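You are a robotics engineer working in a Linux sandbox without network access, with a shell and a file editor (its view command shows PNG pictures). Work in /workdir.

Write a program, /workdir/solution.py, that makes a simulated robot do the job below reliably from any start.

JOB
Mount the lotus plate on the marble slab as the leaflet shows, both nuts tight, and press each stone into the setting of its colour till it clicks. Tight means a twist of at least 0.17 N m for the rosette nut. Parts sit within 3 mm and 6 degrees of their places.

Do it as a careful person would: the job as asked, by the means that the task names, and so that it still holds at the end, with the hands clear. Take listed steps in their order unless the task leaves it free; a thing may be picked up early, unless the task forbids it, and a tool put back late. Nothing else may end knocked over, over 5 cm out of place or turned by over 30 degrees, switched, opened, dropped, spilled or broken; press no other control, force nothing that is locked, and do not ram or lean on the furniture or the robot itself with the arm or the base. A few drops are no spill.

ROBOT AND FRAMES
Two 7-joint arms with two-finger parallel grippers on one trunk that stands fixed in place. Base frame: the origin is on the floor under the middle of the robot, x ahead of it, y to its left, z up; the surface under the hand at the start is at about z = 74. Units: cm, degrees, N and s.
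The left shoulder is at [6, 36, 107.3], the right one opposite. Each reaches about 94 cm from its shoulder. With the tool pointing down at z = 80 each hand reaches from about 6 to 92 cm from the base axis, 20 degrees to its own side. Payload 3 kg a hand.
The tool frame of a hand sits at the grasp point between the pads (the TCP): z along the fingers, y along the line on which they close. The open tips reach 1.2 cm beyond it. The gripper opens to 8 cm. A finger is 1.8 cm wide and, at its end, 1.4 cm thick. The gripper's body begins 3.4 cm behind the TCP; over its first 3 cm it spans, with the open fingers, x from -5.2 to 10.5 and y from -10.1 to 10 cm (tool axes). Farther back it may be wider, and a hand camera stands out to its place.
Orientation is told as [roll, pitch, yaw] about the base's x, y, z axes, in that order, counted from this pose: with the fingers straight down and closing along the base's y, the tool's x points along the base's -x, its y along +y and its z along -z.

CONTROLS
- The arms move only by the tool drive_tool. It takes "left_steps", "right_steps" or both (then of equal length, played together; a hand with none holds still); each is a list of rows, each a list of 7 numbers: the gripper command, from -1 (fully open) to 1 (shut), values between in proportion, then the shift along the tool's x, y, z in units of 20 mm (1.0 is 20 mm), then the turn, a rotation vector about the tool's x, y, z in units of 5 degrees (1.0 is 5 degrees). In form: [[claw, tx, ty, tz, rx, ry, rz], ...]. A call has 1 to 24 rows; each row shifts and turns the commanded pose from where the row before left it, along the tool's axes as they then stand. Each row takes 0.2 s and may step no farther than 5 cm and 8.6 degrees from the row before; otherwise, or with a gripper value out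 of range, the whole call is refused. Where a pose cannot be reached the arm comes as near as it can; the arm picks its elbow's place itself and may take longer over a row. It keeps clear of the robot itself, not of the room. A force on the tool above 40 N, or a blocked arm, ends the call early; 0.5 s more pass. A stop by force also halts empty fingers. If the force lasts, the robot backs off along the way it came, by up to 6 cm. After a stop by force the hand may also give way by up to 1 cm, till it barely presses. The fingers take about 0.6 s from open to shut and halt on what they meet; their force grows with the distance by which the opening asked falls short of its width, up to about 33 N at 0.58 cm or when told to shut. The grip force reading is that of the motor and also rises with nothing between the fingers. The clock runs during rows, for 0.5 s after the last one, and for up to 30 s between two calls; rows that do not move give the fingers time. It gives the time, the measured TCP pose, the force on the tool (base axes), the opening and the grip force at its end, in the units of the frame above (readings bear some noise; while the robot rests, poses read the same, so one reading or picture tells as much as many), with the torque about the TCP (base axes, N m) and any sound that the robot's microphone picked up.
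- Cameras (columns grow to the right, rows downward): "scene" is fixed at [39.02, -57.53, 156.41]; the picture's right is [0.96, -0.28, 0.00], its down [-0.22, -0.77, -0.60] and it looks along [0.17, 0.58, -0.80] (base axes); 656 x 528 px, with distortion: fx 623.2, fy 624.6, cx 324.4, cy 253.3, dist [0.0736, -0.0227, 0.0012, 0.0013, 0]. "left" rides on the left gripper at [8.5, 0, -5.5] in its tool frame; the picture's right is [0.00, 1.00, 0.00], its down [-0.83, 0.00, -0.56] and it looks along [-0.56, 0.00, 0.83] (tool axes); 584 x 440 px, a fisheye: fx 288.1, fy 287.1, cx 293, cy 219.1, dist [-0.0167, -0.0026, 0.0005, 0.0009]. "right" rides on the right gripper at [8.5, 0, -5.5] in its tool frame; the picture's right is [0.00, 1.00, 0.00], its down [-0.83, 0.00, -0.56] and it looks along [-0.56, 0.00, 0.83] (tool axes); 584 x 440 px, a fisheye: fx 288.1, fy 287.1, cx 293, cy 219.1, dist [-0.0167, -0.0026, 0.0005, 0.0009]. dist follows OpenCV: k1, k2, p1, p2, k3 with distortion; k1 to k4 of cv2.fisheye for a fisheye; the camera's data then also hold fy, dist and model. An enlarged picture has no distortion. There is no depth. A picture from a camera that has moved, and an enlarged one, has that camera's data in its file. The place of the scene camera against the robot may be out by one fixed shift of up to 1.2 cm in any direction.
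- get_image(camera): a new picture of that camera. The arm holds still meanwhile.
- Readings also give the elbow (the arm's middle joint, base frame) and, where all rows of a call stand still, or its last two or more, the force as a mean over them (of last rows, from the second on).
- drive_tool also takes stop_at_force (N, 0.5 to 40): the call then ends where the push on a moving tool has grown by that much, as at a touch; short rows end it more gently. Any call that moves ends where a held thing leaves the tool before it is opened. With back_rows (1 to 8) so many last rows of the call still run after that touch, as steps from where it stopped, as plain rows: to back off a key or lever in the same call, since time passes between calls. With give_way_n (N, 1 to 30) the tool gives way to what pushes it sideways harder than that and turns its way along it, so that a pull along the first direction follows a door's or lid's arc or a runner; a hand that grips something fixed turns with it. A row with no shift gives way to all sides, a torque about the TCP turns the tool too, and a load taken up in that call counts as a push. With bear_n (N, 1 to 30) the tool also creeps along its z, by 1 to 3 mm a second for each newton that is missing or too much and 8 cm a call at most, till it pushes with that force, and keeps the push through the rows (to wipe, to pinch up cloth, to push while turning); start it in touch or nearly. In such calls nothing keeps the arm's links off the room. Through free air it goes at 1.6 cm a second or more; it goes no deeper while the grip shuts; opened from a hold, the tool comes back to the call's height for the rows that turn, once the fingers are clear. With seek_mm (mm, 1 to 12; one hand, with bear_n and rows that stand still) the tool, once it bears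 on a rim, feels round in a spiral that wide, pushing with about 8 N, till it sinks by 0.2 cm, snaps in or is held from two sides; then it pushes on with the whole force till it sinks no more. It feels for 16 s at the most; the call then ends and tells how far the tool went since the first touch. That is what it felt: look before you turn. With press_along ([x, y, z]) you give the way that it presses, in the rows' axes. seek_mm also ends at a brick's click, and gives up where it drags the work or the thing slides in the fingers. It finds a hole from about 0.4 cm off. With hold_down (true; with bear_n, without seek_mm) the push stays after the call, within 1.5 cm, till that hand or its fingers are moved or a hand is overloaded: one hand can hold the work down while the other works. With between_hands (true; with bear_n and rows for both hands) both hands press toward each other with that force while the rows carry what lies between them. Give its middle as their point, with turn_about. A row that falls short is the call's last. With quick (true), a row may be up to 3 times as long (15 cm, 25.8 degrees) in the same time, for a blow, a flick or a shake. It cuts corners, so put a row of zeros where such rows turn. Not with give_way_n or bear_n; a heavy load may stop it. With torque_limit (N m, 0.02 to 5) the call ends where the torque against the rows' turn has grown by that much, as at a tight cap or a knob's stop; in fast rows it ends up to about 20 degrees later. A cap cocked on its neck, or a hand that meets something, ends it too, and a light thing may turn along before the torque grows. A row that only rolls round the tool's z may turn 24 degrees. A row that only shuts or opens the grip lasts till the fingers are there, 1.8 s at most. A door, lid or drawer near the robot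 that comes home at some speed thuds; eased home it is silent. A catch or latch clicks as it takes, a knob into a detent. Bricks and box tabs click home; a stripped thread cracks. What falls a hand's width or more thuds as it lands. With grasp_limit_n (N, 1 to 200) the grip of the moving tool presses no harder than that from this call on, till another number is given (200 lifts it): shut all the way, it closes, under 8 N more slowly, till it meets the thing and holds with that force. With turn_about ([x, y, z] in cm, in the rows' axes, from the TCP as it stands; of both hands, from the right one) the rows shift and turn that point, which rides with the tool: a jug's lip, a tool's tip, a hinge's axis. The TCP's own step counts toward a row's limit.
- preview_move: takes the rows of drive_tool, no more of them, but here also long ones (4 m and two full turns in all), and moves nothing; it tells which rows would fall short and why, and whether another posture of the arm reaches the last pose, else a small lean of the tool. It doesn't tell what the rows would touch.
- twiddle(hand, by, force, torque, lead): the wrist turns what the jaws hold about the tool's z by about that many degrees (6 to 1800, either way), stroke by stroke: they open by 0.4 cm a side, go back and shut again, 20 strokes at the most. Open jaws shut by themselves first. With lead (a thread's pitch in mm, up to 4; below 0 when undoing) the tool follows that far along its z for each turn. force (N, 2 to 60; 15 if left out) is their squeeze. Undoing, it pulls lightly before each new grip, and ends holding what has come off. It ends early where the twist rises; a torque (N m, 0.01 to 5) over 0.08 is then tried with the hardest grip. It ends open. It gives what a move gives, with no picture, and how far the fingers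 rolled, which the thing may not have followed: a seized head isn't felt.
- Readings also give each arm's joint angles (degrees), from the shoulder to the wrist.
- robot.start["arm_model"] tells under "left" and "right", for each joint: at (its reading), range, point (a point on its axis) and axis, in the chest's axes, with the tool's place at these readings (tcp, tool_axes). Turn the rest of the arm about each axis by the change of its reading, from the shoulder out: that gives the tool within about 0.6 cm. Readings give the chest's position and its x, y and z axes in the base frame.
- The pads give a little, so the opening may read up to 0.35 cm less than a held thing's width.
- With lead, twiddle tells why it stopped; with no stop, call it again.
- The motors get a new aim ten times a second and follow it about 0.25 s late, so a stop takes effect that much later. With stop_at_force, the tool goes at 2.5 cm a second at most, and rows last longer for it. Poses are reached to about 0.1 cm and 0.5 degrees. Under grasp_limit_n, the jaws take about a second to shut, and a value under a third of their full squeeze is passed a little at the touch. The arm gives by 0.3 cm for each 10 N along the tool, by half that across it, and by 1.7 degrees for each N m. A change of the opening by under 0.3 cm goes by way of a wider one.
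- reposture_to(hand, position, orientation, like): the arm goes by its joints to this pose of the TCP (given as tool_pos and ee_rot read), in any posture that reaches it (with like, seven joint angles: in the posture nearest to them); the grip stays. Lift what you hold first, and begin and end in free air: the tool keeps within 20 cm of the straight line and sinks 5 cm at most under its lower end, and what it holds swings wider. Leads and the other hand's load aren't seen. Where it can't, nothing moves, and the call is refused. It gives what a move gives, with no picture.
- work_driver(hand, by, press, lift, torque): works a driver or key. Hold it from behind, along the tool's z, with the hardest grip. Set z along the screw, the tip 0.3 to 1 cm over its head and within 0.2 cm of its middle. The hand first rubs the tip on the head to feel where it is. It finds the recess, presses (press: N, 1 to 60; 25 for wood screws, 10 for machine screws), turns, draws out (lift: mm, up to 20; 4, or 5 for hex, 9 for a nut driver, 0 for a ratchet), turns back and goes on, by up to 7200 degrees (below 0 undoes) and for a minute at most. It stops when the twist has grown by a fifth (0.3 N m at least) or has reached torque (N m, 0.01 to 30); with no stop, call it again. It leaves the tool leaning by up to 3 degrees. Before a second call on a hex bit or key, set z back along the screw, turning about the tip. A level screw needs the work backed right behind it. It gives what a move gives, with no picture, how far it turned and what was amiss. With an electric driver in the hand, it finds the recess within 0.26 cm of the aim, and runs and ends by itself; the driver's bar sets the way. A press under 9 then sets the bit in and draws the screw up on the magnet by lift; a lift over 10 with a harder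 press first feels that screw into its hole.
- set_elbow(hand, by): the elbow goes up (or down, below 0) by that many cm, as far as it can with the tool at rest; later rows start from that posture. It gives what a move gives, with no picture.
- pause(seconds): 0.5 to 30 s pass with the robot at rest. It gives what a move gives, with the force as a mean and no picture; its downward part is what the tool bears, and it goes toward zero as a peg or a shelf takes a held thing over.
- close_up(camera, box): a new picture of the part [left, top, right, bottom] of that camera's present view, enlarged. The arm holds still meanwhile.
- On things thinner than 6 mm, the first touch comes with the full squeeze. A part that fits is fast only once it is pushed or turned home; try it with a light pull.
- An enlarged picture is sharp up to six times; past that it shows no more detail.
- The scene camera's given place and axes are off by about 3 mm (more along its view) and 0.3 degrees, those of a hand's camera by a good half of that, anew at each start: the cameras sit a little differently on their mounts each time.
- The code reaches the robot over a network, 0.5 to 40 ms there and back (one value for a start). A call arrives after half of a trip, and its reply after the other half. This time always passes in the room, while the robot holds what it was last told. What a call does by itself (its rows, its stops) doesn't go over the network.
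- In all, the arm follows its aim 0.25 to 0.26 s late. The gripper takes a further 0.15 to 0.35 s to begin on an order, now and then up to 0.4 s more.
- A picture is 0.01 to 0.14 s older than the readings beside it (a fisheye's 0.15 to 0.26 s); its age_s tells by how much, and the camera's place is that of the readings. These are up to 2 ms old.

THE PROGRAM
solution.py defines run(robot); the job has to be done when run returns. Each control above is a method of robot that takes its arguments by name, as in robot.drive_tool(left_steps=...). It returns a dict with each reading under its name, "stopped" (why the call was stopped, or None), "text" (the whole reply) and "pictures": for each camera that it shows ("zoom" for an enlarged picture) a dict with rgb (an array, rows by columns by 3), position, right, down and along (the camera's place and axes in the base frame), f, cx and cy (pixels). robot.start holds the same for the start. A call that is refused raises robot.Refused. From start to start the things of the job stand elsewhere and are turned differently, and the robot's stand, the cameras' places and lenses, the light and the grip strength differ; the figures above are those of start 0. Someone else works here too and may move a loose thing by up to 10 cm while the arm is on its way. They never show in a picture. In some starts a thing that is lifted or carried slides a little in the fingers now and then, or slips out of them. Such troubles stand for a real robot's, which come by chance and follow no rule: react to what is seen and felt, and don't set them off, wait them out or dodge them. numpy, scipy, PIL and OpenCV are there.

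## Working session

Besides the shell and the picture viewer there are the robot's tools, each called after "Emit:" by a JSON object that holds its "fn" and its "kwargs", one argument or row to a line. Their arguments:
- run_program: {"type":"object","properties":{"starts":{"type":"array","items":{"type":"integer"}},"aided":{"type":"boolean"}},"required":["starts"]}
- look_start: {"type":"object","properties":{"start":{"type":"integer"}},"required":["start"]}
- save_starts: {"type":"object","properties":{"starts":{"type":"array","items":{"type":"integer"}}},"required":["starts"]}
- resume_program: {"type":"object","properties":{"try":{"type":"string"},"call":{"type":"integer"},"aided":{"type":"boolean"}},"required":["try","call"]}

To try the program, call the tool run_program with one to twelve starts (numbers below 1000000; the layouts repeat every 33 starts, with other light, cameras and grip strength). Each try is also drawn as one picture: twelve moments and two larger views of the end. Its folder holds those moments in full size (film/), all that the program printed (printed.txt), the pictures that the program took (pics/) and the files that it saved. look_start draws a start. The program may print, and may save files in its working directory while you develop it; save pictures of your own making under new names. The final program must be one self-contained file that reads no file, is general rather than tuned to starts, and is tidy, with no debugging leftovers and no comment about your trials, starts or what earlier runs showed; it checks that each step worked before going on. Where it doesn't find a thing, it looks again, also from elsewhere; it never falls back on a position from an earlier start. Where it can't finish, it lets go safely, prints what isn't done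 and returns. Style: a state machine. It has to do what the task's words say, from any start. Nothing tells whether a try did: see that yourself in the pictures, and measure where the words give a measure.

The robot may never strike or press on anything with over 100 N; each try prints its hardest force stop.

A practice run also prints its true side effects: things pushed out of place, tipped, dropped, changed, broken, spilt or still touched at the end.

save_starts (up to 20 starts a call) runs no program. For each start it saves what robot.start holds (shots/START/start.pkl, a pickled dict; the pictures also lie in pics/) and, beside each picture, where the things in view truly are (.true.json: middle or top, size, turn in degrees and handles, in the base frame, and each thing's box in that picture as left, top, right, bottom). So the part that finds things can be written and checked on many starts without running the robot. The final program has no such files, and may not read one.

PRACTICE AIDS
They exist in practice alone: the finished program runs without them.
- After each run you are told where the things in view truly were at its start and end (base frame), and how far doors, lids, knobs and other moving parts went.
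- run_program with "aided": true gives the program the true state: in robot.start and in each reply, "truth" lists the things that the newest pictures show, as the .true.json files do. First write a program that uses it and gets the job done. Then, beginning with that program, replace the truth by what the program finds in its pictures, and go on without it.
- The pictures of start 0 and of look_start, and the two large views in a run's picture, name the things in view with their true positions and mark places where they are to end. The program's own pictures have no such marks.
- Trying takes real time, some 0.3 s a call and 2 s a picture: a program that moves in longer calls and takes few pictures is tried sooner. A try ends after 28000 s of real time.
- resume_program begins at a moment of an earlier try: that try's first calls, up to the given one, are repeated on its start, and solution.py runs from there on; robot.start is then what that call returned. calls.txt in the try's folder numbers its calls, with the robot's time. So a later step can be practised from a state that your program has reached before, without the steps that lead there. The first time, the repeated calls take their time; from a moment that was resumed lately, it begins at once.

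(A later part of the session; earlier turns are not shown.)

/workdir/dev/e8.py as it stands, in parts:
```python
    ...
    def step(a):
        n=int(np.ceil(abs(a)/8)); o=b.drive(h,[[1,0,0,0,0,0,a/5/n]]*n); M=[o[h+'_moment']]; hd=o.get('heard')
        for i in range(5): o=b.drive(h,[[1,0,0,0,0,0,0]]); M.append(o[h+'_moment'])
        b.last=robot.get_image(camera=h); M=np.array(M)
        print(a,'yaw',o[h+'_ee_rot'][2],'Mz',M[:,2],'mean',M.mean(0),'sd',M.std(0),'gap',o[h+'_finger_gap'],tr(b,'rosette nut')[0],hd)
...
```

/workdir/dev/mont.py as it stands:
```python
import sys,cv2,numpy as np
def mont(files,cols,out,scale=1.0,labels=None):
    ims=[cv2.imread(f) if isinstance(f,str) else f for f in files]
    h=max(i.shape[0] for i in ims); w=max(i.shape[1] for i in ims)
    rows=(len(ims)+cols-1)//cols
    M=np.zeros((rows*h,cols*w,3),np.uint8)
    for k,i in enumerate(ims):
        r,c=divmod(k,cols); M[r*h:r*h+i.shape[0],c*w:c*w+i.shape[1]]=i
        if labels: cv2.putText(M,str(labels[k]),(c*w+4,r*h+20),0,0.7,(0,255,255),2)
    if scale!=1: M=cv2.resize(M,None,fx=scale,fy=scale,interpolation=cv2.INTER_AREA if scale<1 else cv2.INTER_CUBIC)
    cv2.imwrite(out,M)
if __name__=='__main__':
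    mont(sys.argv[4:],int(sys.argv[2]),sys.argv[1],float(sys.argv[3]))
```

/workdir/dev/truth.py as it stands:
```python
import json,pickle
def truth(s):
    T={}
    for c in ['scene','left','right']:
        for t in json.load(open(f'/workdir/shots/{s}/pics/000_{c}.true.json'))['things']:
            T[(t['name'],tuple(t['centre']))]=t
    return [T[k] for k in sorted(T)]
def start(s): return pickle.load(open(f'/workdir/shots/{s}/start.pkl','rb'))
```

View /workdir/view/a.png

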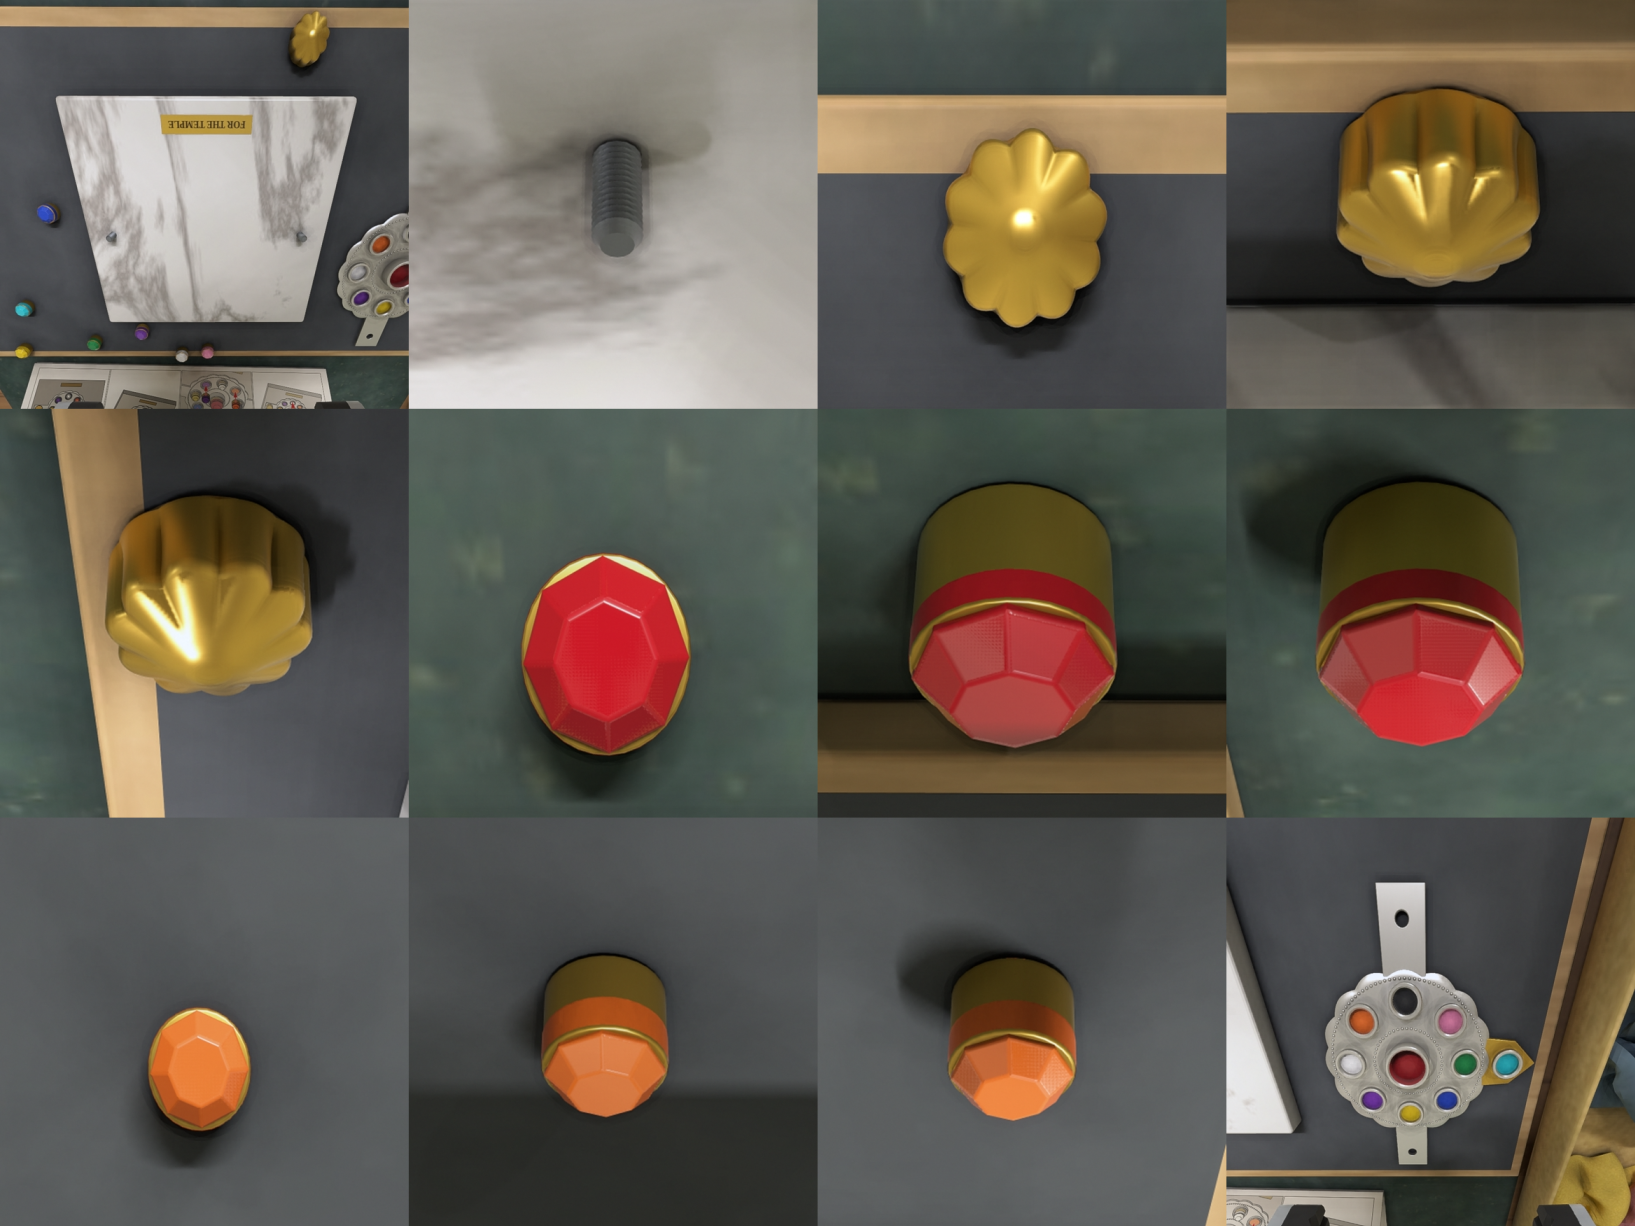

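```bash
mkdir -p /workdir/dev/src && cd /workdir/dev/src && cat > 00_head.py <<'E'
"""Mount the lotus plate on the marble slab, tighten both nuts and set the ten stones.

The hand cameras find everything; a model of the work place keeps the hands clear of it;
the class Job at the end is the state machine. Lengths are in cm, angles in degrees.
"""
import itertools
from dataclasses import dataclass, field

import cv2
import numpy as np
from scipy import ndimage
from scipy.optimize import least_squares, minimize
from scipy.spatial.transform import Rotation

UP = np.array([0.0, 0.0, 1.0])
TABLE_Z = 74.0
BOARD_SIZE = np.array([32.0, 64.0, 1.2])
BOARD_Z = TABLE_Z + BOARD_SIZE[2]
LEAFLET_LEAN = 22.0

# The slab's frame lies in the middle of its top; the label is on the side of -y.
SLAB_SIZE = np.array([22.5, 20.0, 2.2])
LABEL_Y, LABEL_SIZE = -8.35, (7.0, 1.2)
STUD_X, STUD_RADIUS, STUD_HEIGHT = 8.8, 0.3, 1.5

# The plate's frame lies under the middle of its boss; mounted, it is the slab's frame.
EAR_END, EAR_HALF_WIDTH, SHEET, DISC_RADIUS = 10.4, 1.4, 0.3, 6.2
SETTING_FLOOR = 0.4
RING = ("yellow", "blue", "green", "pink", "black", "orange", "white", "purple")
SETTINGS = {name: 4.4 * np.array([np.cos(k * np.pi / 4), np.sin(k * np.pi / 4)]) for k, name in enumerate(RING)}
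SETTINGS.update(red=np.array([0.0, 0.0]), teal=np.array([0.0, 7.6]))
STONE_ORDER = ("red", "teal", "black", "white", "yellow", "green", "pink", "orange", "purple", "blue")


class Setback(Exception):
    """A step did not go as planned; the state machine looks again and retries."""

E
cat > 05_geom.py <<'E'

# ---------------------------------------------------------------------------------------------- geometry

def unit(v):
    return v / np.maximum(np.linalg.norm(v, axis=-1, keepdims=True), 1e-9)


def wrap(angle):
    return (angle + 180.0) % 360.0 - 180.0


def angle_between(a, b):
    return np.degrees(np.arccos(np.clip((unit(a) * unit(b)).sum(-1), -1, 1)))


def turn(yaw, pitch=0.0, roll=0.0):
    """Rotation matrices; the angles may be arrays."""
    angles = np.stack(np.broadcast_arrays(roll, pitch, yaw), -1).astype(float)
    return Rotation.from_euler("xyz", angles.reshape(-1, 3), degrees=True).as_matrix().reshape(angles.shape + (3,))


def swing(a, b):
    """The shortest rotation that takes direction a to direction b."""
    axis = np.cross(a, b)
    if np.linalg.norm(axis) < 1e-6:
        axis = np.cross(a, [0.6, 0.8, 0.0])
    return Rotation.from_rotvec(unit(axis) * angle_between(a, b), degrees=True).as_matrix()


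FINGERS_DOWN = np.diag([-1.0, 1.0, -1.0])


def hand_turn(yaw, pitch=0.0, roll=0.0):
    """The tool's axes; a positive pitch raises the camera's side of the hand."""
    return turn(yaw, pitch, roll) @ FINGERS_DOWN


class Pose:
    """A place and a set of axes, or a stack of them."""

    def __init__(self, p=(0, 0, 0), R=np.eye(3)):
        self.p, self.R = np.array(p, float), np.array(R, float)

    def __matmul__(self, other):
        return Pose(self.p + (self.R @ other.p[..., None])[..., 0], self.R @ other.R)

    def __getitem__(self, index):
        return Pose(self.p[index], self.R[index])

    def __call__(self, points):
        """Points of this frame, told in the outer frame."""
        points = np.asarray(points, float)
        return points @ self.R.swapaxes(-1, -2) + (self.p[:, None] if self.p.ndim > points.ndim - 1 > 0 else self.p)

    def local(self, points):
        return (np.asarray(points, float) - self.p) @ self.R

    def inverse(self):
        back = self.R.swapaxes(-1, -2)
        return Pose(-(back @ self.p[..., None])[..., 0], back)

    def shifted(self, shift):
        return Pose(self.p + shift, self.R)

    def nudged(self, step):
        """Moved by a shift and a rotation vector along its own axes."""
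        return self @ Pose(step[:3], Rotation.from_rotvec(step[3:], degrees=True).as_matrix())

    @property
    def axis(self):
        return self.R[..., 2]

    @property
    def yaw(self):
        return np.degrees(np.arctan2(-self.R[..., 0, 1], self.R[..., 1, 1]))


def grid(*ranges):
    """All combinations of the values, one row each."""
    return np.array(list(itertools.product(*ranges)), float)


@dataclass
class Solid:
    """A box by its half sizes, or a cylinder about z by its radius and half height."""
    pose: Pose
    half: tuple
    owner: object = None

    def distance(self, points):
        q = np.abs(self.pose.local(points))
        if len(self.half) == 2:
            q = np.stack([np.hypot(q[..., 0], q[..., 1]), q[..., 2]], -1)
        q = q - self.half
        return np.linalg.norm(np.maximum(q, 0), axis=-1) + np.minimum(q.max(-1), 0)


def post(frame, xy, radius, height, owner=None):
    """A cylinder that stands on the x-y plane of a frame."""
    return Solid(frame @ Pose([xy[0], xy[1], height / 2]), (radius, height / 2), owner)

E
cat > 10_pic.py <<'E'

# ---------------------------------------------------------------------------------------------- pictures

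def camera_pose(data):
    return Pose(data["position"], np.column_stack([data["right"], data["down"], data["along"]]))


class Picture:
    """An enlarged picture. `mount` is its camera's error of place, shared by all of that camera's pictures."""

    def __init__(self, data, mount):
        self.rgb = np.asarray(data["rgb"])
        self.told = camera_pose(data)
        self.focal = np.array([data["f"], data.get("fy", data["f"])])
        self.centre = np.array([data["cx"], data["cy"]])
        self.mount = mount

    @property
    def camera(self):
        return self.told.nudged(self.mount)

    def pixels(self, points, camera=None):
        q = (camera or self.camera).local(points)
        return self.centre + self.focal * q[..., :2] / np.maximum(q[..., 2:], 0.1)

    def shows(self, pixels, border=2):
        return ((pixels > border) & (pixels < np.array(self.rgb.shape[1::-1]) - 1 - border)).all(-1)

    def sample(self, image, pixels):
        pixels = pixels.astype(np.float32)
        return cv2.remap(image, pixels[..., 0], pixels[..., 1], cv2.INTER_LINEAR, borderMode=cv2.BORDER_REPLICATE)

E
cat > 50_arm.py <<'E'

# ---------------------------------------------------------------------------------------------- arms

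SHOULDER = {"left": np.array([6.0, 36.0, 107.3]), "right": np.array([6.0, -36.0, 107.3])}
MIDDLE_YAW = {"left": -45.0, "right": 45.0}     # of the tool against the arm's bearing, last joint at its middle
YAW_RANGE = 152.0
WRIST_BACK, WRIST_OFFSET, WRIST_REACH = 21.0, 8.8, 70.8
TIP = 1.22                                      # how far the fingers reach beyond the TCP
PAD_HALF_WIDTH = 0.9


def hand_points(gap, load=()):
    """Points on the hand in the tool's frame, and the room that each must be given."""
    across = np.linspace(-PAD_HALF_WIDTH, PAD_HALF_WIDTH, 5)
    finger = [grid(across, np.linspace(0, 1.4, 4), [TIP])]
    for z, thickness in ((0.6, 1.5), (0.0, 1.7), (-1.0, 2.15), (-2.1, 2.6), (-3.2, 2.6)):
        finger += [grid(across[::2], [0, thickness], [z]), grid(across[::4], [thickness / 2], [z])]
    finger = np.vstack(finger) + [0, gap / 2, 0]
    ring = np.arange(10) * np.pi / 5
    body = np.vstack([
        grid([-2.1, 0, 2.1], np.linspace(-10.3, 10.3, 13), [-3.4]),
        grid([-3.1, 3.1], np.linspace(-10.3, 10.3, 5), [-6.0, -9.5]),
        grid([-5.2], [-1.6, 0, 1.6], [-4.2, -8.2]), grid([-3.0], [-1.6, 1.6], [-4.2]),
        grid([9.4], [-2.3, 0, 2.3], [-4.7]), grid([11.0], [-2.3, 0, 2.3], [-7.0]), grid([5.0, 7.3], [-2.3, 2.3], [-6.0]),
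        *[np.column_stack([4.5 * np.cos(ring), 4.5 * np.sin(ring), 0 * ring + z]) for z in (-11.0, -15.0)]])
    load = np.reshape(load, (-1, 3))
    points = np.vstack([finger, finger * [1, -1, 1], load, body])
    return points, np.r_[np.zeros(2 * len(finger) + len(load)), np.full(len(body), 0.35)]


def wrist_of(side, tool):
    """The middle of the wrist for a pose of the tool."""
    back = tool.p - WRIST_BACK * tool.axis
    home = SHOULDER[side] - back
    return back + WRIST_OFFSET * unit(home - (home * tool.axis).sum(-1, keepdims=True) * tool.axis)


def angles_of(side, tool):
    """Yaw, pitch and roll of the tool, and how far the yaw is from the middle of the last joint's range."""
    roll, pitch, yaw = Rotation.from_matrix(tool.R @ FINGERS_DOWN).as_euler("xyz", degrees=True).T
    out = tool.p - SHOULDER[side]
    middle = np.degrees(np.arctan2(out[..., 1], out[..., 0])) + MIDDLE_YAW[side]
    twist = wrap(yaw - middle)
    return np.stack([middle + twist, pitch, roll], -1), twist


def spare_reach(side, tool):
    """How much farther the arm could stretch; below zero where it cannot take the pose."""
    spare = WRIST_REACH - np.linalg.norm(wrist_of(side, tool) - SHOULDER[side], axis=-1)
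    return np.where(np.abs(angles_of(side, tool)[1]) > YAW_RANGE, -1.0, spare)


def glide(side, stops, step, degrees):
    """Poses along straight legs through the stops, with a halt at each corner."""
    places, angles = [stops[0].p], [angles_of(side, stops[0])[0]]
    for stop in stops[1:]:
        shift, change = stop.p - places[-1], angles_of(side, stop)[0] - angles[-1]
        count = int(max(np.linalg.norm(shift) / step, np.abs(change).sum() / degrees)) + 1
        shares = np.minimum(np.arange(1, count + 1 + (stop is not stops[-1])) / count, 1)[:, None]
        places += list(places[-1] + shares * shift)
        angles += list(angles[-1] + shares * change)
    return Pose(places, hand_turn(*np.array(angles).T))


class Arm:
    """One arm with its gripper and camera."""

    def __init__(self, robot, side, world):
        self.robot, self.side, self.world = robot, side, world
        self.reply = robot.start
        self.opening = 8.0
        self.load = ()
        self.mount = np.zeros(6)
        self.measured = False
        self.lens = robot.start["pictures"].get(side) or robot.get_image(camera=side)["pictures"][side]
        self.eye = self.pose.inverse() @ camera_pose(self.lens)
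        self.rest = Pose([35.0, 1.25 * SHOULDER[side][1], 105.0], FINGERS_DOWN)

    def reading(self, name):
        return np.array(self.reply[f"{self.side}_{name}"], float)

    @property
    def pose(self):
        return Pose(self.reading("tool_pos"), hand_turn(*self.reading("ee_rot")[::-1]))

    @property
    def gap(self):
        return float(self.reading("finger_gap"))

    def rows(self, path):
        steps = path[:-1].inverse() @ path[1:]
        turns = Rotation.from_matrix(steps.R).as_rotvec(degrees=True)
        return np.column_stack([np.full(len(turns), 1 - self.opening / 4), steps.p / 2, turns / 5]).tolist()

    def play(self, rows, **options):
        """Runs the rows; returns why they were stopped, if they were."""
        for first in range(0, len(rows), 24):
            self.reply = self.robot.drive_tool(**{f"{self.side}_steps": rows[first:first + 24]}, **options)
            if self.reply["stopped"]:
                return self.reply["stopped"]
        return None

    def slide(self, goal, step=2.0, **options):
        return self.play(self.rows(glide(self.side, [self.pose, goal], step, 8.0)), **options)

    def settle(self, goal, within=0.05):
        """Corrects the pose till the tool is measured to be at the goal."""
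        for _ in range(5):
            error = self.pose.inverse() @ goal
            if np.linalg.norm(error.p) < within and Rotation.from_matrix(error.R).magnitude() < 0.012:
                return
            if self.slide(goal):
                raise Setback("the hand was stopped")

    def set_opening(self, opening, **options):
        self.opening = float(np.clip(opening, 0, 8))
        self.play([[1 - self.opening / 4, 0, 0, 0, 0, 0, 0]] * 2, **options)

    def room(self, tools, gap=None, load=None, skip=()):
        """The clearance of the hand, its load and the wrist at each of these poses."""
        gap = max(self.opening, self.gap) if gap is None else gap
        points, margins = hand_points(gap, self.load if load is None else load)
        hand = (self.world.distance(tools(points), skip) - margins).min(-1)
        return np.minimum(hand, self.world.distance(wrist_of(self.side, tools), skip) - 8.0)

    def can_follow(self, stops):
        """Asks the robot whether the arm can go through these poses from where it is."""
        path = glide(self.side, [self.pose] + list(stops), 100.0, 60.0)
        rows = [row for row in self.rows(path) if np.abs(row[1:]).max() > 1e-6]
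        return not rows or "fall short" not in self.robot.preview_move(**{f"{self.side}_steps": rows[:24]})["text"]

    def routes(self, start, goal):
        """Lists of stops that lead from start to goal in free air, the low and short ones first."""
        ends = self.room(Pose([start.p, goal.p], [start.R, goal.R]))
        wanted = min(1.0, ends.min() - 0.15)
        for rise, retreat in ((None, 0), (0, 0), (2.5, 0), (5, 0), (5, 5), (9, 3), (9, 10), (15, 8), (15, 18), (22, 18)):
            stops = [goal]
            if rise is not None:
                level = max(max(start.p[2], goal.p[2]), min(start.p[2], goal.p[2]) + rise)
                stops = [Pose([end.p[0] - retreat * (end.p[0] > 58), end.p[1], level], end.R) for end in (start, goal)] + stops
            path = glide(self.side, [start] + stops, 1.5, 7.0)
            if spare_reach(self.side, path[1:-1]).min(initial=0) >= min(0, spare_reach(self.side, start)) - 0.3 \
                    and self.room(path).min() >= wanted:
                yield stops

    def go(self, goal, then=()):
        """Travels to the goal through free air; returns False, unmoved, where no way leads there and on to `then`."""
        for stops in itertools.islice(self.routes(self.pose, goal), 3):
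            if self.can_follow(stops + list(then)):
                stopped = self.play(self.rows(glide(self.side, [self.pose] + stops, 3.0 if len(self.load) else 4.5, 8.0)))
                if stopped:
                    raise Setback(f"the {self.side} hand was stopped on its way: {stopped}")
                return True
        return False

    def picture(self, target, radius):
        """An enlarged picture of a ball about the target."""
        q = (self.pose @ self.eye).local(target)
        middle = [self.lens["cx"], self.lens["cy"]] + self.lens["f"] * unit(q[:2]) * np.arctan2(np.hypot(*q[:2]), q[2])
        half = max(self.lens["f"] * np.arctan(radius / np.linalg.norm(q)), 48)
        size = np.array(self.lens["rgb"].shape[1::-1]) - 1
        half = min(half, size.min() / 2)
        middle = np.clip(middle, half, size - half)
        box = np.round(np.r_[middle - half, middle + half]).astype(int).tolist()
        return Picture(self.robot.close_up(camera=self.side, box=box)["pictures"]["zoom"], self.mount)

    def viewpoints(self, target, distance, off_axis=(10.0, 34.0)):
        """Free poses whose camera has the target in sight, and the directions from the target to the camera."""
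        yaw, pitch, off = grid(range(0, 360, 15), (-25, -12, 0, 10, 20, 34, 45), np.radians(off_axis)).T
        seen_at = self.eye.p + distance * np.column_stack([-np.sin(off), 0 * off, np.cos(off)])
        tools = Pose(target, hand_turn(yaw, pitch)) @ Pose(-seen_at)
        tools = tools[spare_reach(self.side, tools) > 1.0]
        tools = tools[self.room(tools) > 1.2]
        sight = unit(tools(self.eye.p) - target)
        free = self.world.distance(target + sight[:, None] * np.arange(2.0, 9.0)[:, None]).min(-1, initial=1) > 0.3
        return tools[free], sight[free]

    def effort(self, tools):
        """A rough measure of the way to these poses, with a dislike for awkward ones."""
        angles, twist = angles_of(self.side, tools)
        turning = np.abs(angles - angles_of(self.side, self.pose)[0]).sum(-1)
        awkward = np.maximum(np.abs(twist) - 120, 0) / 30 + np.maximum(4 - spare_reach(self.side, tools), 0) / 4
        return turning / 180 + np.linalg.norm(tools.p - self.pose.p, axis=-1) / 60 + awkward

E
cat > 40_world.py <<'E'

# ---------------------------------------------------------------------------------------------- the work place

@dataclass
class World:
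    """What is known of the things on the table."""
    board: Pose = None
    leaflet: Pose = None
    slab: Pose = None
    plate: Pose = None
    parts: list = field(default_factory=list)

    def solids(self):
        solids = [Solid(Pose([70, 0, TABLE_Z - 10]), (100, 200, 10), "table")]
        foot = self.leaflet or Pose([84, 0, TABLE_Z])
        solids.append(Solid(foot @ Pose(R=turn(0, LEAFLET_LEAN)) @ Pose([8, 0, 10]), (8, 60, 19.5), "leaflet"))
        if self.board is None:
            return solids + [Solid(Pose([70, 0, TABLE_Z]), (40, 80, 15))]
        solids.append(Solid(self.board @ Pose([0, 0, -BOARD_SIZE[2] / 2]), tuple(BOARD_SIZE / 2), "board"))
        for y, half_width, height in ((52.5, 20, 6.5), (55.0, 20, 15.0), (-53.0, 20, 4.5)):
            solids.append(Solid(self.board @ Pose([5, y, -BOARD_SIZE[2]]), (24, half_width, height), "laundry"))
        if self.slab is not None:
            solids.append(Solid(self.slab @ Pose([0, 0, -SLAB_SIZE[2] / 2]), tuple(SLAB_SIZE / 2), "slab"))
            solids += [post(self.slab, (x, 0), STUD_RADIUS + 0.1, STUD_HEIGHT, "stud") for x in (-STUD_X, STUD_X)]
        if self.plate is not None:
            solids.append(post(self.plate, (0, 0), 10.4, 1.6, "plate"))
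        for part in self.parts:
            solids.append(Solid(Pose(part), (1.4,1.4), "part"))
        return solids

    def distance(self, points, skip=()):
        """The distance of each point from the nearest thing, up to 10 cm; things owned by `skip` don't count."""
        flat = points.reshape(-1, 3)
        nearest = np.full(len(flat), 10.0)
        for solid in self.solids():
            if not any(solid.owner is thing or (isinstance(thing, str) and solid.owner == thing) for thing in skip):
                nearest = np.minimum(nearest, solid.distance(flat))
        return nearest.reshape(points.shape[:-1])

E
cd .. && cat > c1.py <<'E'

import pickle, time
def look(arms, arm, target, distance, radius, cost, off_axis=(10.,34.), both=False):
    opts=[]
    for a in (arms.values() if both else [arm]):
        tools, sight = a.viewpoints(np.array(target,float), distance, off_axis)
        if len(tools.p):
            c=cost(sight,tools)+a.effort(tools)+(a is not arm)*1.0
            opts+=[(c[i],a,tools[i]) for i in np.argsort(c)[:4]]
    opts.sort(key=lambda o:o[0])
    for c,a,t in opts:
        for o in arms.values():
            if o is not a and np.linalg.norm(o.pose.p-o.rest.p)>3:
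                if not o.go(o.rest): print('no way to rest',o.side)
        if a.go(t):
            return a,a.picture(np.array(target,float),radius)
        print('refused',a.side,t.p.round(1),angles_of(a.side,t)[0].round())
    print('no view',target); return arm,None
def run(robot):
    W=World(); arms={s:Arm(robot,s,W) for s in('left','right')}; out=[]; T={}
    oc=robot.close_up
    last={}
    class Rec:
        def __getattr__(s,k): return getattr(robot,k)
        def close_up(s,**k):
            o=robot.close_up(**k); last['o']=o
            for t in o.get('truth',[]): T[(t['name'],tuple(t['centre']))]=t
            return o
    for a in arms.values(): a.robot=Rec()
    def keep(tag,a,**k):
        o=last.pop('o',None)
        if o is None: return
        z=dict(o['pictures']['zoom']); z['rgb']=cv2.imencode('.png',z['rgb'])[1]
        out.append(dict(tag=tag,side=a.side,pic=z,tool=(a.pose.p,a.pose.R),**k))
    t0=time.time()
    top=lambda s,t: angle_between(s,UP)/4
    for side,x,y in(('left',56,18),('left',82,18),('left',82,-6),('right',56,-6),('right',56,-30),('right',82,-30)):
        a,p=look(arms,arms[side],[x,y,75],34,18.3,top,(19.,)); keep('survey',a)
        print('survey',side,a.pose.p,angles_of(a.side,a.pose)[0].round(),a.reading('joint angles'))
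    by=lambda n:[t for t in T.values() if t['name']==n]
    b=by('grey work board')[0]['centre']; W.board=Pose([b[0],b[1],BOARD_Z]); W.leaflet=Pose([b[0]+18.0,0,74])
    s=by('marble slab')[0]; W.slab=Pose([s['centre'][0],s['centre'][1],77.4+(0.5 if s['tilt']>1 else 0)],turn(s['yaw']))
    s=by('lotus plate')[0]; W.plate=Pose([s['centre'][0],s['centre'][1],75.2],turn(s['yaw']))@Pose([0,-1.77,0])
    parts=[t for t in T.values() if 'stone' in t['name'] or 'nut' in t['name']]
    W.parts=[t['centre'] for t in parts]
    a=arms['right']
    def around(a,target,dist,rad,tag,n):
        seen=[]
        for k in range(n):
            def cost(s,t):
                c=np.abs(angle_between(s,UP)-(10,28,20)[k%3])/10
                for R in seen: c=c+np.maximum(0,100-angle_between(t.R[:,:,1],R[:,1]))/15
                return c
            a,p=look(arms,a,target,dist,rad,cost,(22.,)); keep(tag,a); seen.append(a.pose.R)
    around(a,W.slab.p,26,13,'slab',3)
    parts.sort(key=lambda t:t['centre'][1])
    for t in parts:
        c=np.array(t['centre'])
        a,p=look(arms,a,c,17,4,lambda s,t: angle_between(s,UP)/10,both=True); keep('part',a,part=t)
        if p is None: continue
        s0=unit(p.camera.p-c)
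        a,p=look(arms,a,c,17,4,lambda s,t: np.abs(angle_between(s,UP)-42)/10+np.maximum(0,35-angle_between(s,s0))/5); keep('part',a,part=t)
    a=arms['left']
    around(a,W.slab.p,26,13,'slab',3)
    around(a,W.plate.p,22,10.5,'plate',3)
    pickle.dump(dict(pics=out,truth=list(T.values())),open('data.pkl','wb'))
    print('done',len(parts),len(out),a.reply['time'],time.time()-t0)
E
cat > ../mk.sh <<'E'
#!/bin/bash
# mk.sh [extra dev files]: concatenates the sources
cd /workdir; cat dev/src/*.py > solution.py; for f in "$@"; do cat dev/$f.py >> solution.py; done
E
cd /workdir; ./mk.sh c1; python3 -c "import solution"
```

```text
(no output)
```

Emit:
{"fn": "run_program", "kwargs": {
  "starts": [33,41],
  "aided": true
}}

```text
start 33: the program crashed; ended at 0 s after 0 calls; force stops 0; side effects: none; picture: runs/012_start33/film.png
truly, at the start (base frame, cm): marble slab middle [67.5, -0.8, 77.0], turned -16.0 degrees; lotus plate middle [70.5, 22.7, 76.0], turned 0.0 degrees; rosette nut middle [44.7, 7.6, 74.9], turned 53.0 degrees; rosette nut middle [46.7, -7.1, 74.9], turned -29.0 degrees; white stone middle [49.7, -21.1, 74.8], turned -170.0 degrees; purple stone middle [70.7, -25.5, 76.0], turned 105.0 degrees; orange stone middle [85.9, -10.9, 74.8], turned 82.0 degrees; teal stone middle [45.3, -1.5, 74.8], turned 47.0 degrees; pink stone middle [46.6, -25.6, 74.8], turned 2.0 degrees; green stone middle [48.2, -29.5, 74.8], turned -46.0 degrees; black stone middle [77.1, -21.5, 76.0], turned -8.0 degrees; red stone middle [62.8, -25.8, 76.5], turned 0.0 degrees; blue stone middle [46.5, -15.9, 74.8], turned 90.0 degrees; yellow stone middle [47.9, -9.9, 74.8], turned 59.0 degrees; grey work board middle [67.0, 0.0, 74.6],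 turned -90.0 degrees
truly, at the end (base frame, cm): marble slab middle [67.5, -0.8, 77.0], turned -16.0 degrees; lotus plate middle [70.5, 22.7, 76.0], turned 0.0 degrees; rosette nut middle [44.7, 7.6, 74.9], turned 53.0 degrees; rosette nut middle [46.7, -7.1, 74.9], turned -29.0 degrees; white stone middle [49.7, -21.1, 74.8], turned -170.0 degrees; purple stone middle [70.7, -25.5, 76.0], turned 105.0 degrees; orange stone middle [85.9, -10.9, 74.8], turned 82.0 degrees; teal stone middle [45.3, -1.5, 74.8], turned 47.0 degrees; pink stone middle [46.6, -25.6, 74.8], turned 2.0 degrees; green stone middle [48.2, -29.5, 74.8], turned -46.0 degrees; black stone middle [77.1, -21.5, 76.0], turned -8.0 degrees; red stone middle [62.8, -25.8, 76.5], turned 0.0 degrees; blue stone middle [46.5, -15.9, 74.8], turned 90.0 degrees; yellow stone middle [47.9, -9.9, 74.8], turned 59.0 degrees; grey work board middle [67.0, 0.0, 74.6], turned -90.0 degrees
no view [56, 18, 75]
survey left [ 47.84   8.1  103.14] [-0.  0.  0.] [ 25.2  -5.1   8.4 130.6   0.9  54.4  33. ]
no view [82, 18, 75]
survey left [ 47.84   8.1  103.14] [-0.  0.  0.] [ 25.2  -5.1   8.4 130.6   0.9  54.4  33. ]
no view [82, -6, 75]
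survey left [ 47.84   8.1  103.14] [-0.  0.  0.] [ 25.2  -5.1   8.4 130.6   0.9  54.4  33. ]
no view [56, -6, 75]
survey right [ 43.53 -27.35 109.41] [0. 0. 0.] [  6.2 -30.1   6.1 144.8   3.4  65.2  10.1]
no view [56, -30, 75]
survey right [ 43.53 -27.35 109.41] [0. 0. 0.] [  6.2 -30.1   6.1 144.8   3.4  65.2  10.1]
no view [82, -30, 75]
survey right [ 43.53 -27.35 109.41] [0. 0. 0.] [  6.2 -30.1   6.1 144.8   3.4  65.2  10.1]
Traceback (most recent call last):
  File "solution.py", line 434, in run
    b=by('grey work board')[0]['centre']; W.board=Pose([b[0],b[1],BOARD_Z]); W.leaflet=Pose([b[0]+18.0,0,74])
      ~~~~~~~~~~~~~~~~~~~~~^^^
IndexError: list index out of range

start 41: the program crashed; ended at 0 s after 0 calls; force stops 0; side effects: none; picture: runs/012_start41/film.png
truly, at the start (base frame, cm): marble slab middle [76.0, 0.0, 77.0], turned -90.0 degrees; lotus plate middle [80.5, 22.8, 76.0], turned 0.0 degrees; rosette nut middle [65.1, 17.4, 76.1], turned -9.0 degrees; rosette nut middle [57.5, -10.6, 74.9], turned -77.0 degrees; white stone middle [92.6, -21.1, 76.0], turned -161.0 degrees; purple stone middle [73.6, -18.8, 76.0], turned 171.0 degrees; orange stone middle [61.2, -19.2, 76.0], turned -76.0 degrees; teal stone middle [57.9, -19.9, 74.8], turned 31.0 degrees; pink stone middle [91.3, -11.3, 76.0], turned -71.0 degrees; green stone middle [88.2, -26.2, 76.0], turned -17.0 degrees; black stone middle [66.7, -22.9, 76.0], turned -166.0 degrees; red stone middle [67.7, -14.9, 76.5], turned 171.0 degrees; blue stone middle [59.0, -15.7, 74.8], turned 110.0 degrees; yellow stone middle [63.4, 2.6, 76.0], turned -128.0 degrees; grey work board middle [77.0, 0.0, 74.6], turned -90.0 degrees; blue work t-shirt middle [74.9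, 44.1, 79.0]
truly, at the end (base frame, cm): marble slab middle [76.0, 0.0, 77.0], turned -90.0 degrees; lotus plate middle [80.5, 22.8, 76.0], turned 0.0 degrees; rosette nut middle [65.1, 17.4, 76.1], turned -9.0 degrees; rosette nut middle [57.5, -10.6, 74.9], turned -77.0 degrees; white stone middle [92.6, -21.1, 76.0], turned -161.0 degrees; purple stone middle [73.6, -18.8, 76.0], turned 171.0 degrees; orange stone middle [61.2, -19.2, 76.0], turned -76.0 degrees; teal stone middle [57.9, -19.9, 74.8], turned 31.0 degrees; pink stone middle [91.3, -11.3, 76.0], turned -71.0 degrees; green stone middle [88.2, -26.2, 76.0], turned -17.0 degrees; black stone middle [66.7, -22.9, 76.0], turned -166.0 degrees; red stone middle [67.7, -14.9, 76.5], turned 171.0 degrees; blue stone middle [59.0, -15.7, 74.8], turned 110.0 degrees; yellow stone middle [63.4, 2.6, 76.0], turned -128.0 degrees; grey work board middle [77.0, 0.0, 74.6], turned -90.0 degrees; blue work t-shirt middle [74.9, 44.1, 79.0]
no view [56, 18, 75]
survey left [ 59.63  14.21 100.58] [0. 0. 0.] [ 17.7   9.2   4.6 116.8  -0.9  54.   22.8]
no view [82, 18, 75]
survey left [ 59.63  14.21 100.58] [0. 0. 0.] [ 17.7   9.2   4.6 116.8  -0.9  54.   22.8]
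no view [82, -6, 75]
survey left [ 59.63  14.21 100.58] [0. 0. 0.] [ 17.7   9.2   4.6 116.8  -0.9  54.   22.8]
no view [56, -6, 75]
survey right [ 58.18 -32.77 107.55] [0. 0. 0.] [  1.3  -4.4   2.2 123.    0.2  61.3   3.3]
no view [56, -30, 75]
survey right [ 58.18 -32.77 107.55] [0. 0. 0.] [  1.3  -4.4   2.2 123.    0.2  61.3   3.3]
no view [82, -30, 75]
survey right [ 58.18 -32.77 107.55] [0. 0. 0.] [  1.3  -4.4   2.2 123.    0.2  61.3   3.3]
Traceback (most recent call last):
  File "solution.py", line 434, in run
    b=by('grey work board')[0]['centre']; W.board=Pose([b[0],b[1],BOARD_Z]); W.leaflet=Pose([b[0]+18.0,0,74])
      ~~~~~~~~~~~~~~~~~~~~~^^^
IndexError: list index out of range
```

```bash
cd /workdir/dev && sed -i 's/return solids + \[Solid(Pose(\[70, 0, TABLE_Z\]), (40, 80, 15))\]/return solids + [Solid(Pose([70, 0, TABLE_Z]), (40, 80, 15), "unseen")]/' src/40_world.py && sed -i 's/np.arange(2.0, 9.0)\[:, None\]).min(-1, initial=1)/np.arange(2.0, 9.0)[:, None], ["unseen"]).min(-1, initial=1)/' src/50_arm.py && cat > fake.py <<'E'
import numpy as np
from truth import *
from scipy.spatial.transform import Rotation as Rot
R0=np.diag([-1.,1,-1])
class Fake:
    class Refused(Exception): pass
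    def __init__(s,n):
        s.start=start(n); s.T=truth(n); s.st={k:v for k,v in s.start.items() if k!='pictures'}; s.st['pictures']={}; s.calls=0
    def pose(s,h): return np.array(s.st[h+'_tool_pos'],float),Rot.from_euler('xyz',s.st[h+'_ee_rot'],degrees=True).as_matrix()@R0
    def drive_tool(s,**k):
        s.calls+=1
        for h in('left','right'):
            rows=k.get(h+'_steps')
            if not rows: continue
            assert len(rows)<=24
            p,R=s.pose(h)
            for r in rows:
                r=np.array(r); assert np.linalg.norm(r[1:4])*2<=5.001 and (np.linalg.norm(r[4:])*5<=8.6 or np.abs(r[1:6]).max()==0),r
                p=p+R@r[1:4]*2; R=R@Rot.from_rotvec(r[4:]*5,degrees=True).as_matrix(); s.st['time']+=0.2
            s.st=dict(s.st); s.st[h+'_tool_pos']=list(p); s.st[h+'_ee_rot']=list(Rot.from_matrix(R@R0).as_euler('xyz',degrees=True)); s.st[h+'_finger_gap']=4*(1-r[0])
        s.st['stopped']=None; s.st['time']+=0.5
        return s.st
    def preview_move(s,**k): return dict(text='every row is in reach')
    def close_up(s,camera,box):
        p,R=s.pose(camera)
        z=dict(rgb=np.zeros((584,584,3),np.uint8),position=p+R@[8.5,0,-5.5],right=R[:,1],down=R@[-.8267,0,-.5627],along=R@[-.5627,0,.8267],f=1000,cx=292,cy=292)
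        return dict(s.st,pictures=dict(zoom=z),truth=s.T)
E
cd /workdir; ./mk.sh c1; cd /tmp && python3 -c "
import sys; sys.path[:0]=['/workdir','/workdir/dev']
import solution,fake
for n in (0,8,25): solution.run(fake.Fake(n))"
```

```text
survey left [ 62.72871276  18.         100.94069138] [ 0. 20. -0.] [ 14.8   5.5   4.7 115.   -0.5  59.6  19.8]
survey left [ 77.24208158  13.24208158 100.94069138] [-135.   20.    0.] [ 14.8   5.5   4.7 115.   -0.5  59.6  19.8]
survey left [ 75.50056256  -4.25848099 100.94069138] [-195.   20.    0.] [ 14.8   5.5   4.7 115.   -0.5  59.6  19.8]
survey right [ 62.75517619  -5.96       100.86720881] [ 0. 20. -0.] [  5.6 -19.7   8.3 141.2   3.3  58.3  11.6]
survey right [ 62.75517619 -29.96       100.86720881] [ 0. 20. -0.] [  5.6 -19.7   8.3 141.2   3.3  58.3  11.6]
survey right [ 78.58777089 -24.16984582 100.86720881] [120.  20.  -0.] [  5.6 -19.7   8.3 141.2   3.3  58.3  11.6]
done 12 39 102.7000000000007 8.927670955657959
survey left [ 62.70991891  18.03       100.94753178] [ 0. 20. -0.] [ 32.1 -16.6   8.3 132.5   2.6  64.   38.9]
survey left [ 77.27658404  13.23415763 100.94753178] [-135.   20.    0.] [ 32.1 -16.6   8.3 132.5   2.6  64.   38.9]
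survey left [ 75.51095146  -4.29232297 100.94753178] [-195.   20.    0.] [ 32.1 -16.6   8.3 132.5   2.6  64.   38.9]
survey right [ 62.73724601  -5.95       100.9056602 ] [ 0. 20. -0.] [  4.  -15.4   4.7 137.    1.5  58.3   7.7]
survey right [ 62.73724601 -29.95       100.9056602 ] [-0. 20.  0.] [  4.  -15.4   4.7 137.    1.5  58.3   7.7]
survey right [ 78.58807572 -24.1903738  100.9056602 ] [120.  20.   0.] [  4.  -15.4   4.7 137.    1.5  58.3   7.7]Traceback (most recent call last):
  File "<string>", line 4, in <module>
    for n in (0,8,25): solution.run(fake.Fake(n))
                       ~~~~~~~~~~~~^^^^^^^^^^^^^^
  File "/workdir/solution.py", line 434, in run
    b=by('grey work board')[0]['centre']; W.board=Pose([b[0],b[1],BOARD_Z]); W.leaflet=Pose([b[0]+18.0,0,74])
      ~~~~~~~~~~~~~~~~~~~~~^^^
IndexError: list index out of range
```

```bash
cd /workdir; sed -i 's|top=lambda s,t: angle_between(s,UP)/4|top=lambda s,t: angle_between(s,UP)/4+np.abs(np.sin(np.radians(2*t.yaw)))*3|' dev/c1.py; ./mk.sh c1
```

```text
(no output)
```

Emit:
{"fn": "run_program", "kwargs": {
  "starts": [33,41],
  "aided": true
}}

```text
start 33: the program ran to its end; ended at 123 s after 125 calls; force stops 0; side effects: none; picture: runs/013_start33/film.png
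truly, at the start (base frame, cm): marble slab middle [67.5, -0.8, 77.0], turned -16.0 degrees; lotus plate middle [70.5, 22.7, 76.0], turned 0.0 degrees; rosette nut middle [44.7, 7.6, 74.9], turned 53.0 degrees; rosette nut middle [46.7, -7.1, 74.9], turned -29.0 degrees; white stone middle [49.7, -21.1, 74.8], turned -170.0 degrees; purple stone middle [70.7, -25.5, 76.0], turned 105.0 degrees; orange stone middle [85.9, -10.9, 74.8], turned 82.0 degrees; teal stone middle [45.3, -1.5, 74.8], turned 47.0 degrees; pink stone middle [46.6, -25.6, 74.8], turned 2.0 degrees; green stone middle [48.2, -29.5, 74.8], turned -46.0 degrees; black stone middle [77.1, -21.5, 76.0], turned -8.0 degrees; red stone middle [62.8, -25.8, 76.5], turned 0.0 degrees; blue stone middle [46.5, -15.9, 74.8], turned 90.0 degrees; yellow stone middle [47.9, -9.9, 74.8], turned 59.0 degrees; grey work board middle [67.0, 0.0, 74.6], turned -90.0 degrees
truly, at the end (base frame, cm): marble slab middle [67.5, -0.8, 77.0], turned -16.0 degrees; lotus plate middle [70.5, 22.7, 76.0], turned 0.0 degrees; rosette nut middle [44.7, 7.6, 74.9], turned 53.0 degrees; rosette nut middle [46.7, -7.1, 74.9], turned -29.0 degrees; white stone middle [49.7, -21.1, 74.8], turned -170.0 degrees; purple stone middle [70.7, -25.5, 76.0], turned 105.0 degrees; orange stone middle [85.9, -10.9, 74.8], turned 82.0 degrees; teal stone middle [45.3, -1.5, 74.8], turned 47.0 degrees; pink stone middle [46.6, -25.6, 74.8], turned 2.0 degrees; green stone middle [48.2, -29.5, 74.8], turned -46.0 degrees; black stone middle [77.1, -21.5, 76.0], turned -8.0 degrees; red stone middle [62.8, -25.8, 76.5], turned 0.0 degrees; blue stone middle [46.5, -15.9, 74.8], turned 90.0 degrees; yellow stone middle [47.9, -9.9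, 74.8], turned 59.0 degrees; blue work t-shirt middle [64.9, 44.0, 79.0]; washing basket middle [73.5, 44.4, 77.0], turned -90.0 degrees
survey left [ 62.64  17.98 100.91] [-0. 20. -0.] [15.  23.   0.8 93.8  5.6 82.5 14.3]
survey left [ 75.42  17.88 101.04] [-181.   20.   -1.] [  -5.9   26.    23.8  100.2  -25.3   38.3 -148.9]
survey left [ 75.33  -5.99 100.92] [-180.   20.   -0.] [  19.2   46.6   22.2   65.4  -32.3   56.9 -132.4]
survey right [ 62.74  -5.9  100.94] [-0. 20. -1.] [16.6 32.4 11.6 80.   2.6 86.5 27.2]
survey right [ 62.71 -29.88 100.57] [ 0. 20.  0.] [ 1.6 19.2  4.4 99.9  0.8 80.7  5.6]
survey right [ 75.46 -30.12 100.84] [180.  20.   0.] [ -20.3   23.    27.4  106.   -20.7   34.7 -161.8]
done 12 39 123.2 147.61721014976501

start 41: the program ran to its end; ended at 153 s after 129 calls; force stops 0; side effects: none; picture: runs/013_start41/film.png
truly, at the start (base frame, cm): marble slab middle [76.0, 0.0, 77.0], turned -90.0 degrees; lotus plate middle [80.5, 22.8, 76.0], turned 0.0 degrees; rosette nut middle [65.1, 17.4, 76.1], turned -9.0 degrees; rosette nut middle [57.5, -10.6, 74.9], turned -77.0 degrees; white stone middle [92.6, -21.1, 76.0], turned -161.0 degrees; purple stone middle [73.6, -18.8, 76.0], turned 171.0 degrees; orange stone middle [61.2, -19.2, 76.0], turned -76.0 degrees; teal stone middle [57.9, -19.9, 74.8], turned 31.0 degrees; pink stone middle [91.3, -11.3, 76.0], turned -71.0 degrees; green stone middle [88.2, -26.2, 76.0], turned -17.0 degrees; black stone middle [66.7, -22.9, 76.0], turned -166.0 degrees; red stone middle [67.7, -14.9, 76.5], turned 171.0 degrees; blue stone middle [59.0, -15.7, 74.8], turned 110.0 degrees; yellow stone middle [63.4, 2.6, 76.0], turned -128.0 degrees; grey work board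 middle [77.0, 0.0, 74.6], turned -90.0 degrees; blue work t-shirt middle [74.9, 44.1, 79.0]
truly, at the end (base frame, cm): marble slab middle [76.0, 0.0, 77.0], turned -90.0 degrees; lotus plate middle [80.5, 22.8, 76.0], turned 0.0 degrees; rosette nut middle [65.1, 17.4, 76.1], turned -9.0 degrees; rosette nut middle [57.5, -10.6, 74.9], turned -77.0 degrees; white stone middle [92.6, -21.1, 76.0], turned -161.0 degrees; purple stone middle [73.6, -18.8, 76.0], turned 171.0 degrees; orange stone middle [61.2, -19.2, 76.0], turned -76.0 degrees; teal stone middle [57.9, -19.9, 74.8], turned 31.0 degrees; pink stone middle [91.3, -11.3, 76.0], turned -71.0 degrees; green stone middle [88.2, -26.2, 76.0], turned -17.0 degrees; black stone middle [66.7, -22.9, 76.0], turned -166.0 degrees; red stone middle [67.7, -14.9, 76.5], turned 171.0 degrees; blue stone middle [59.0, -15.7, 74.8], turned 110.0 degrees; yellow stone middle [63.4, 2.6, 76.0], turned -128.0 degrees; grey work board middle [77.0, 0.0, 74.6], turned -90.0 degrees; blue work t-shirt middle [74.9, 44.1, 79.0]
survey left [ 62.69  18.   100.98] [-0. 20. -0.] [13.1 22.8  3.3 93.9  4.3 82.3 14.9]
survey left [ 75.37  18.   100.85] [-180.   20.    0.] [  -7.9   26.6   26.1   99.8  -25.8   39.2 -148.3]
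survey left [ 75.29  -5.95 100.88] [-180.   20.   -0.] [  18.3   46.6   23.6   65.8  -34.    57.  -131.6]
survey right [ 62.73  -6.09 100.66] [-0. 20. -1.] [14.7 32.6 14.1 80.4  1.4 86.2 27.7]
survey right [ 62.74 -29.94 100.8 ] [ 0. 20.  0.] [-0.6 19.1  6.8 99.8 -0.1 80.8  6.1]
survey right [ 75.27 -30.07 100.84] [180.  20.  -0.] [ -22.3   23.1   29.6  106.4  -21.5   34.8 -160.6]
done 12 39 153.0 164.14588832855225
```

```bash
cd /workdir/dev; du -sh ../runs/013*; df -h /workdir | tail -1; cat > dat.py <<'E'
import sys,glob,pickle,cv2,numpy as np
sys.path[:0]=['/workdir','/workdir/dev']
from mont import mont
np.set_printoptions(suppress=True,precision=2,linewidth=200)
def load(s):
    f=sorted(glob.glob(f'/workdir/runs/*_start{s}/data.pkl'))[0]
    d=pickle.load(open(f,'rb'))
    for p in d['pics']: p['pic']['rgb']=cv2.imdecode(p['pic']['rgb'],1)
    return d
def have(): return sorted({int(f.split('start')[1].split('/')[0]) for f in glob.glob('/workdir/runs/*/data.pkl')})
def B(im): return np.ascontiguousarray(im[:,:,::-1])
E
python3 -c "
from dat import *
d=load(33)
mont([B(p['pic']['rgb']) for p in d['pics'] if p['tag']=='survey'],3,'../view/a.png',1)
mont([B(p['pic']['rgb'])[146:438,146:438] for p in d['pics'] if p['tag']=='part'],6,'../view/b.png',1)
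"
```

```text
33M	../runs/013_start33
33M	../runs/013_start41
/dev/vda        252G  1.8G   80G   3% /
```

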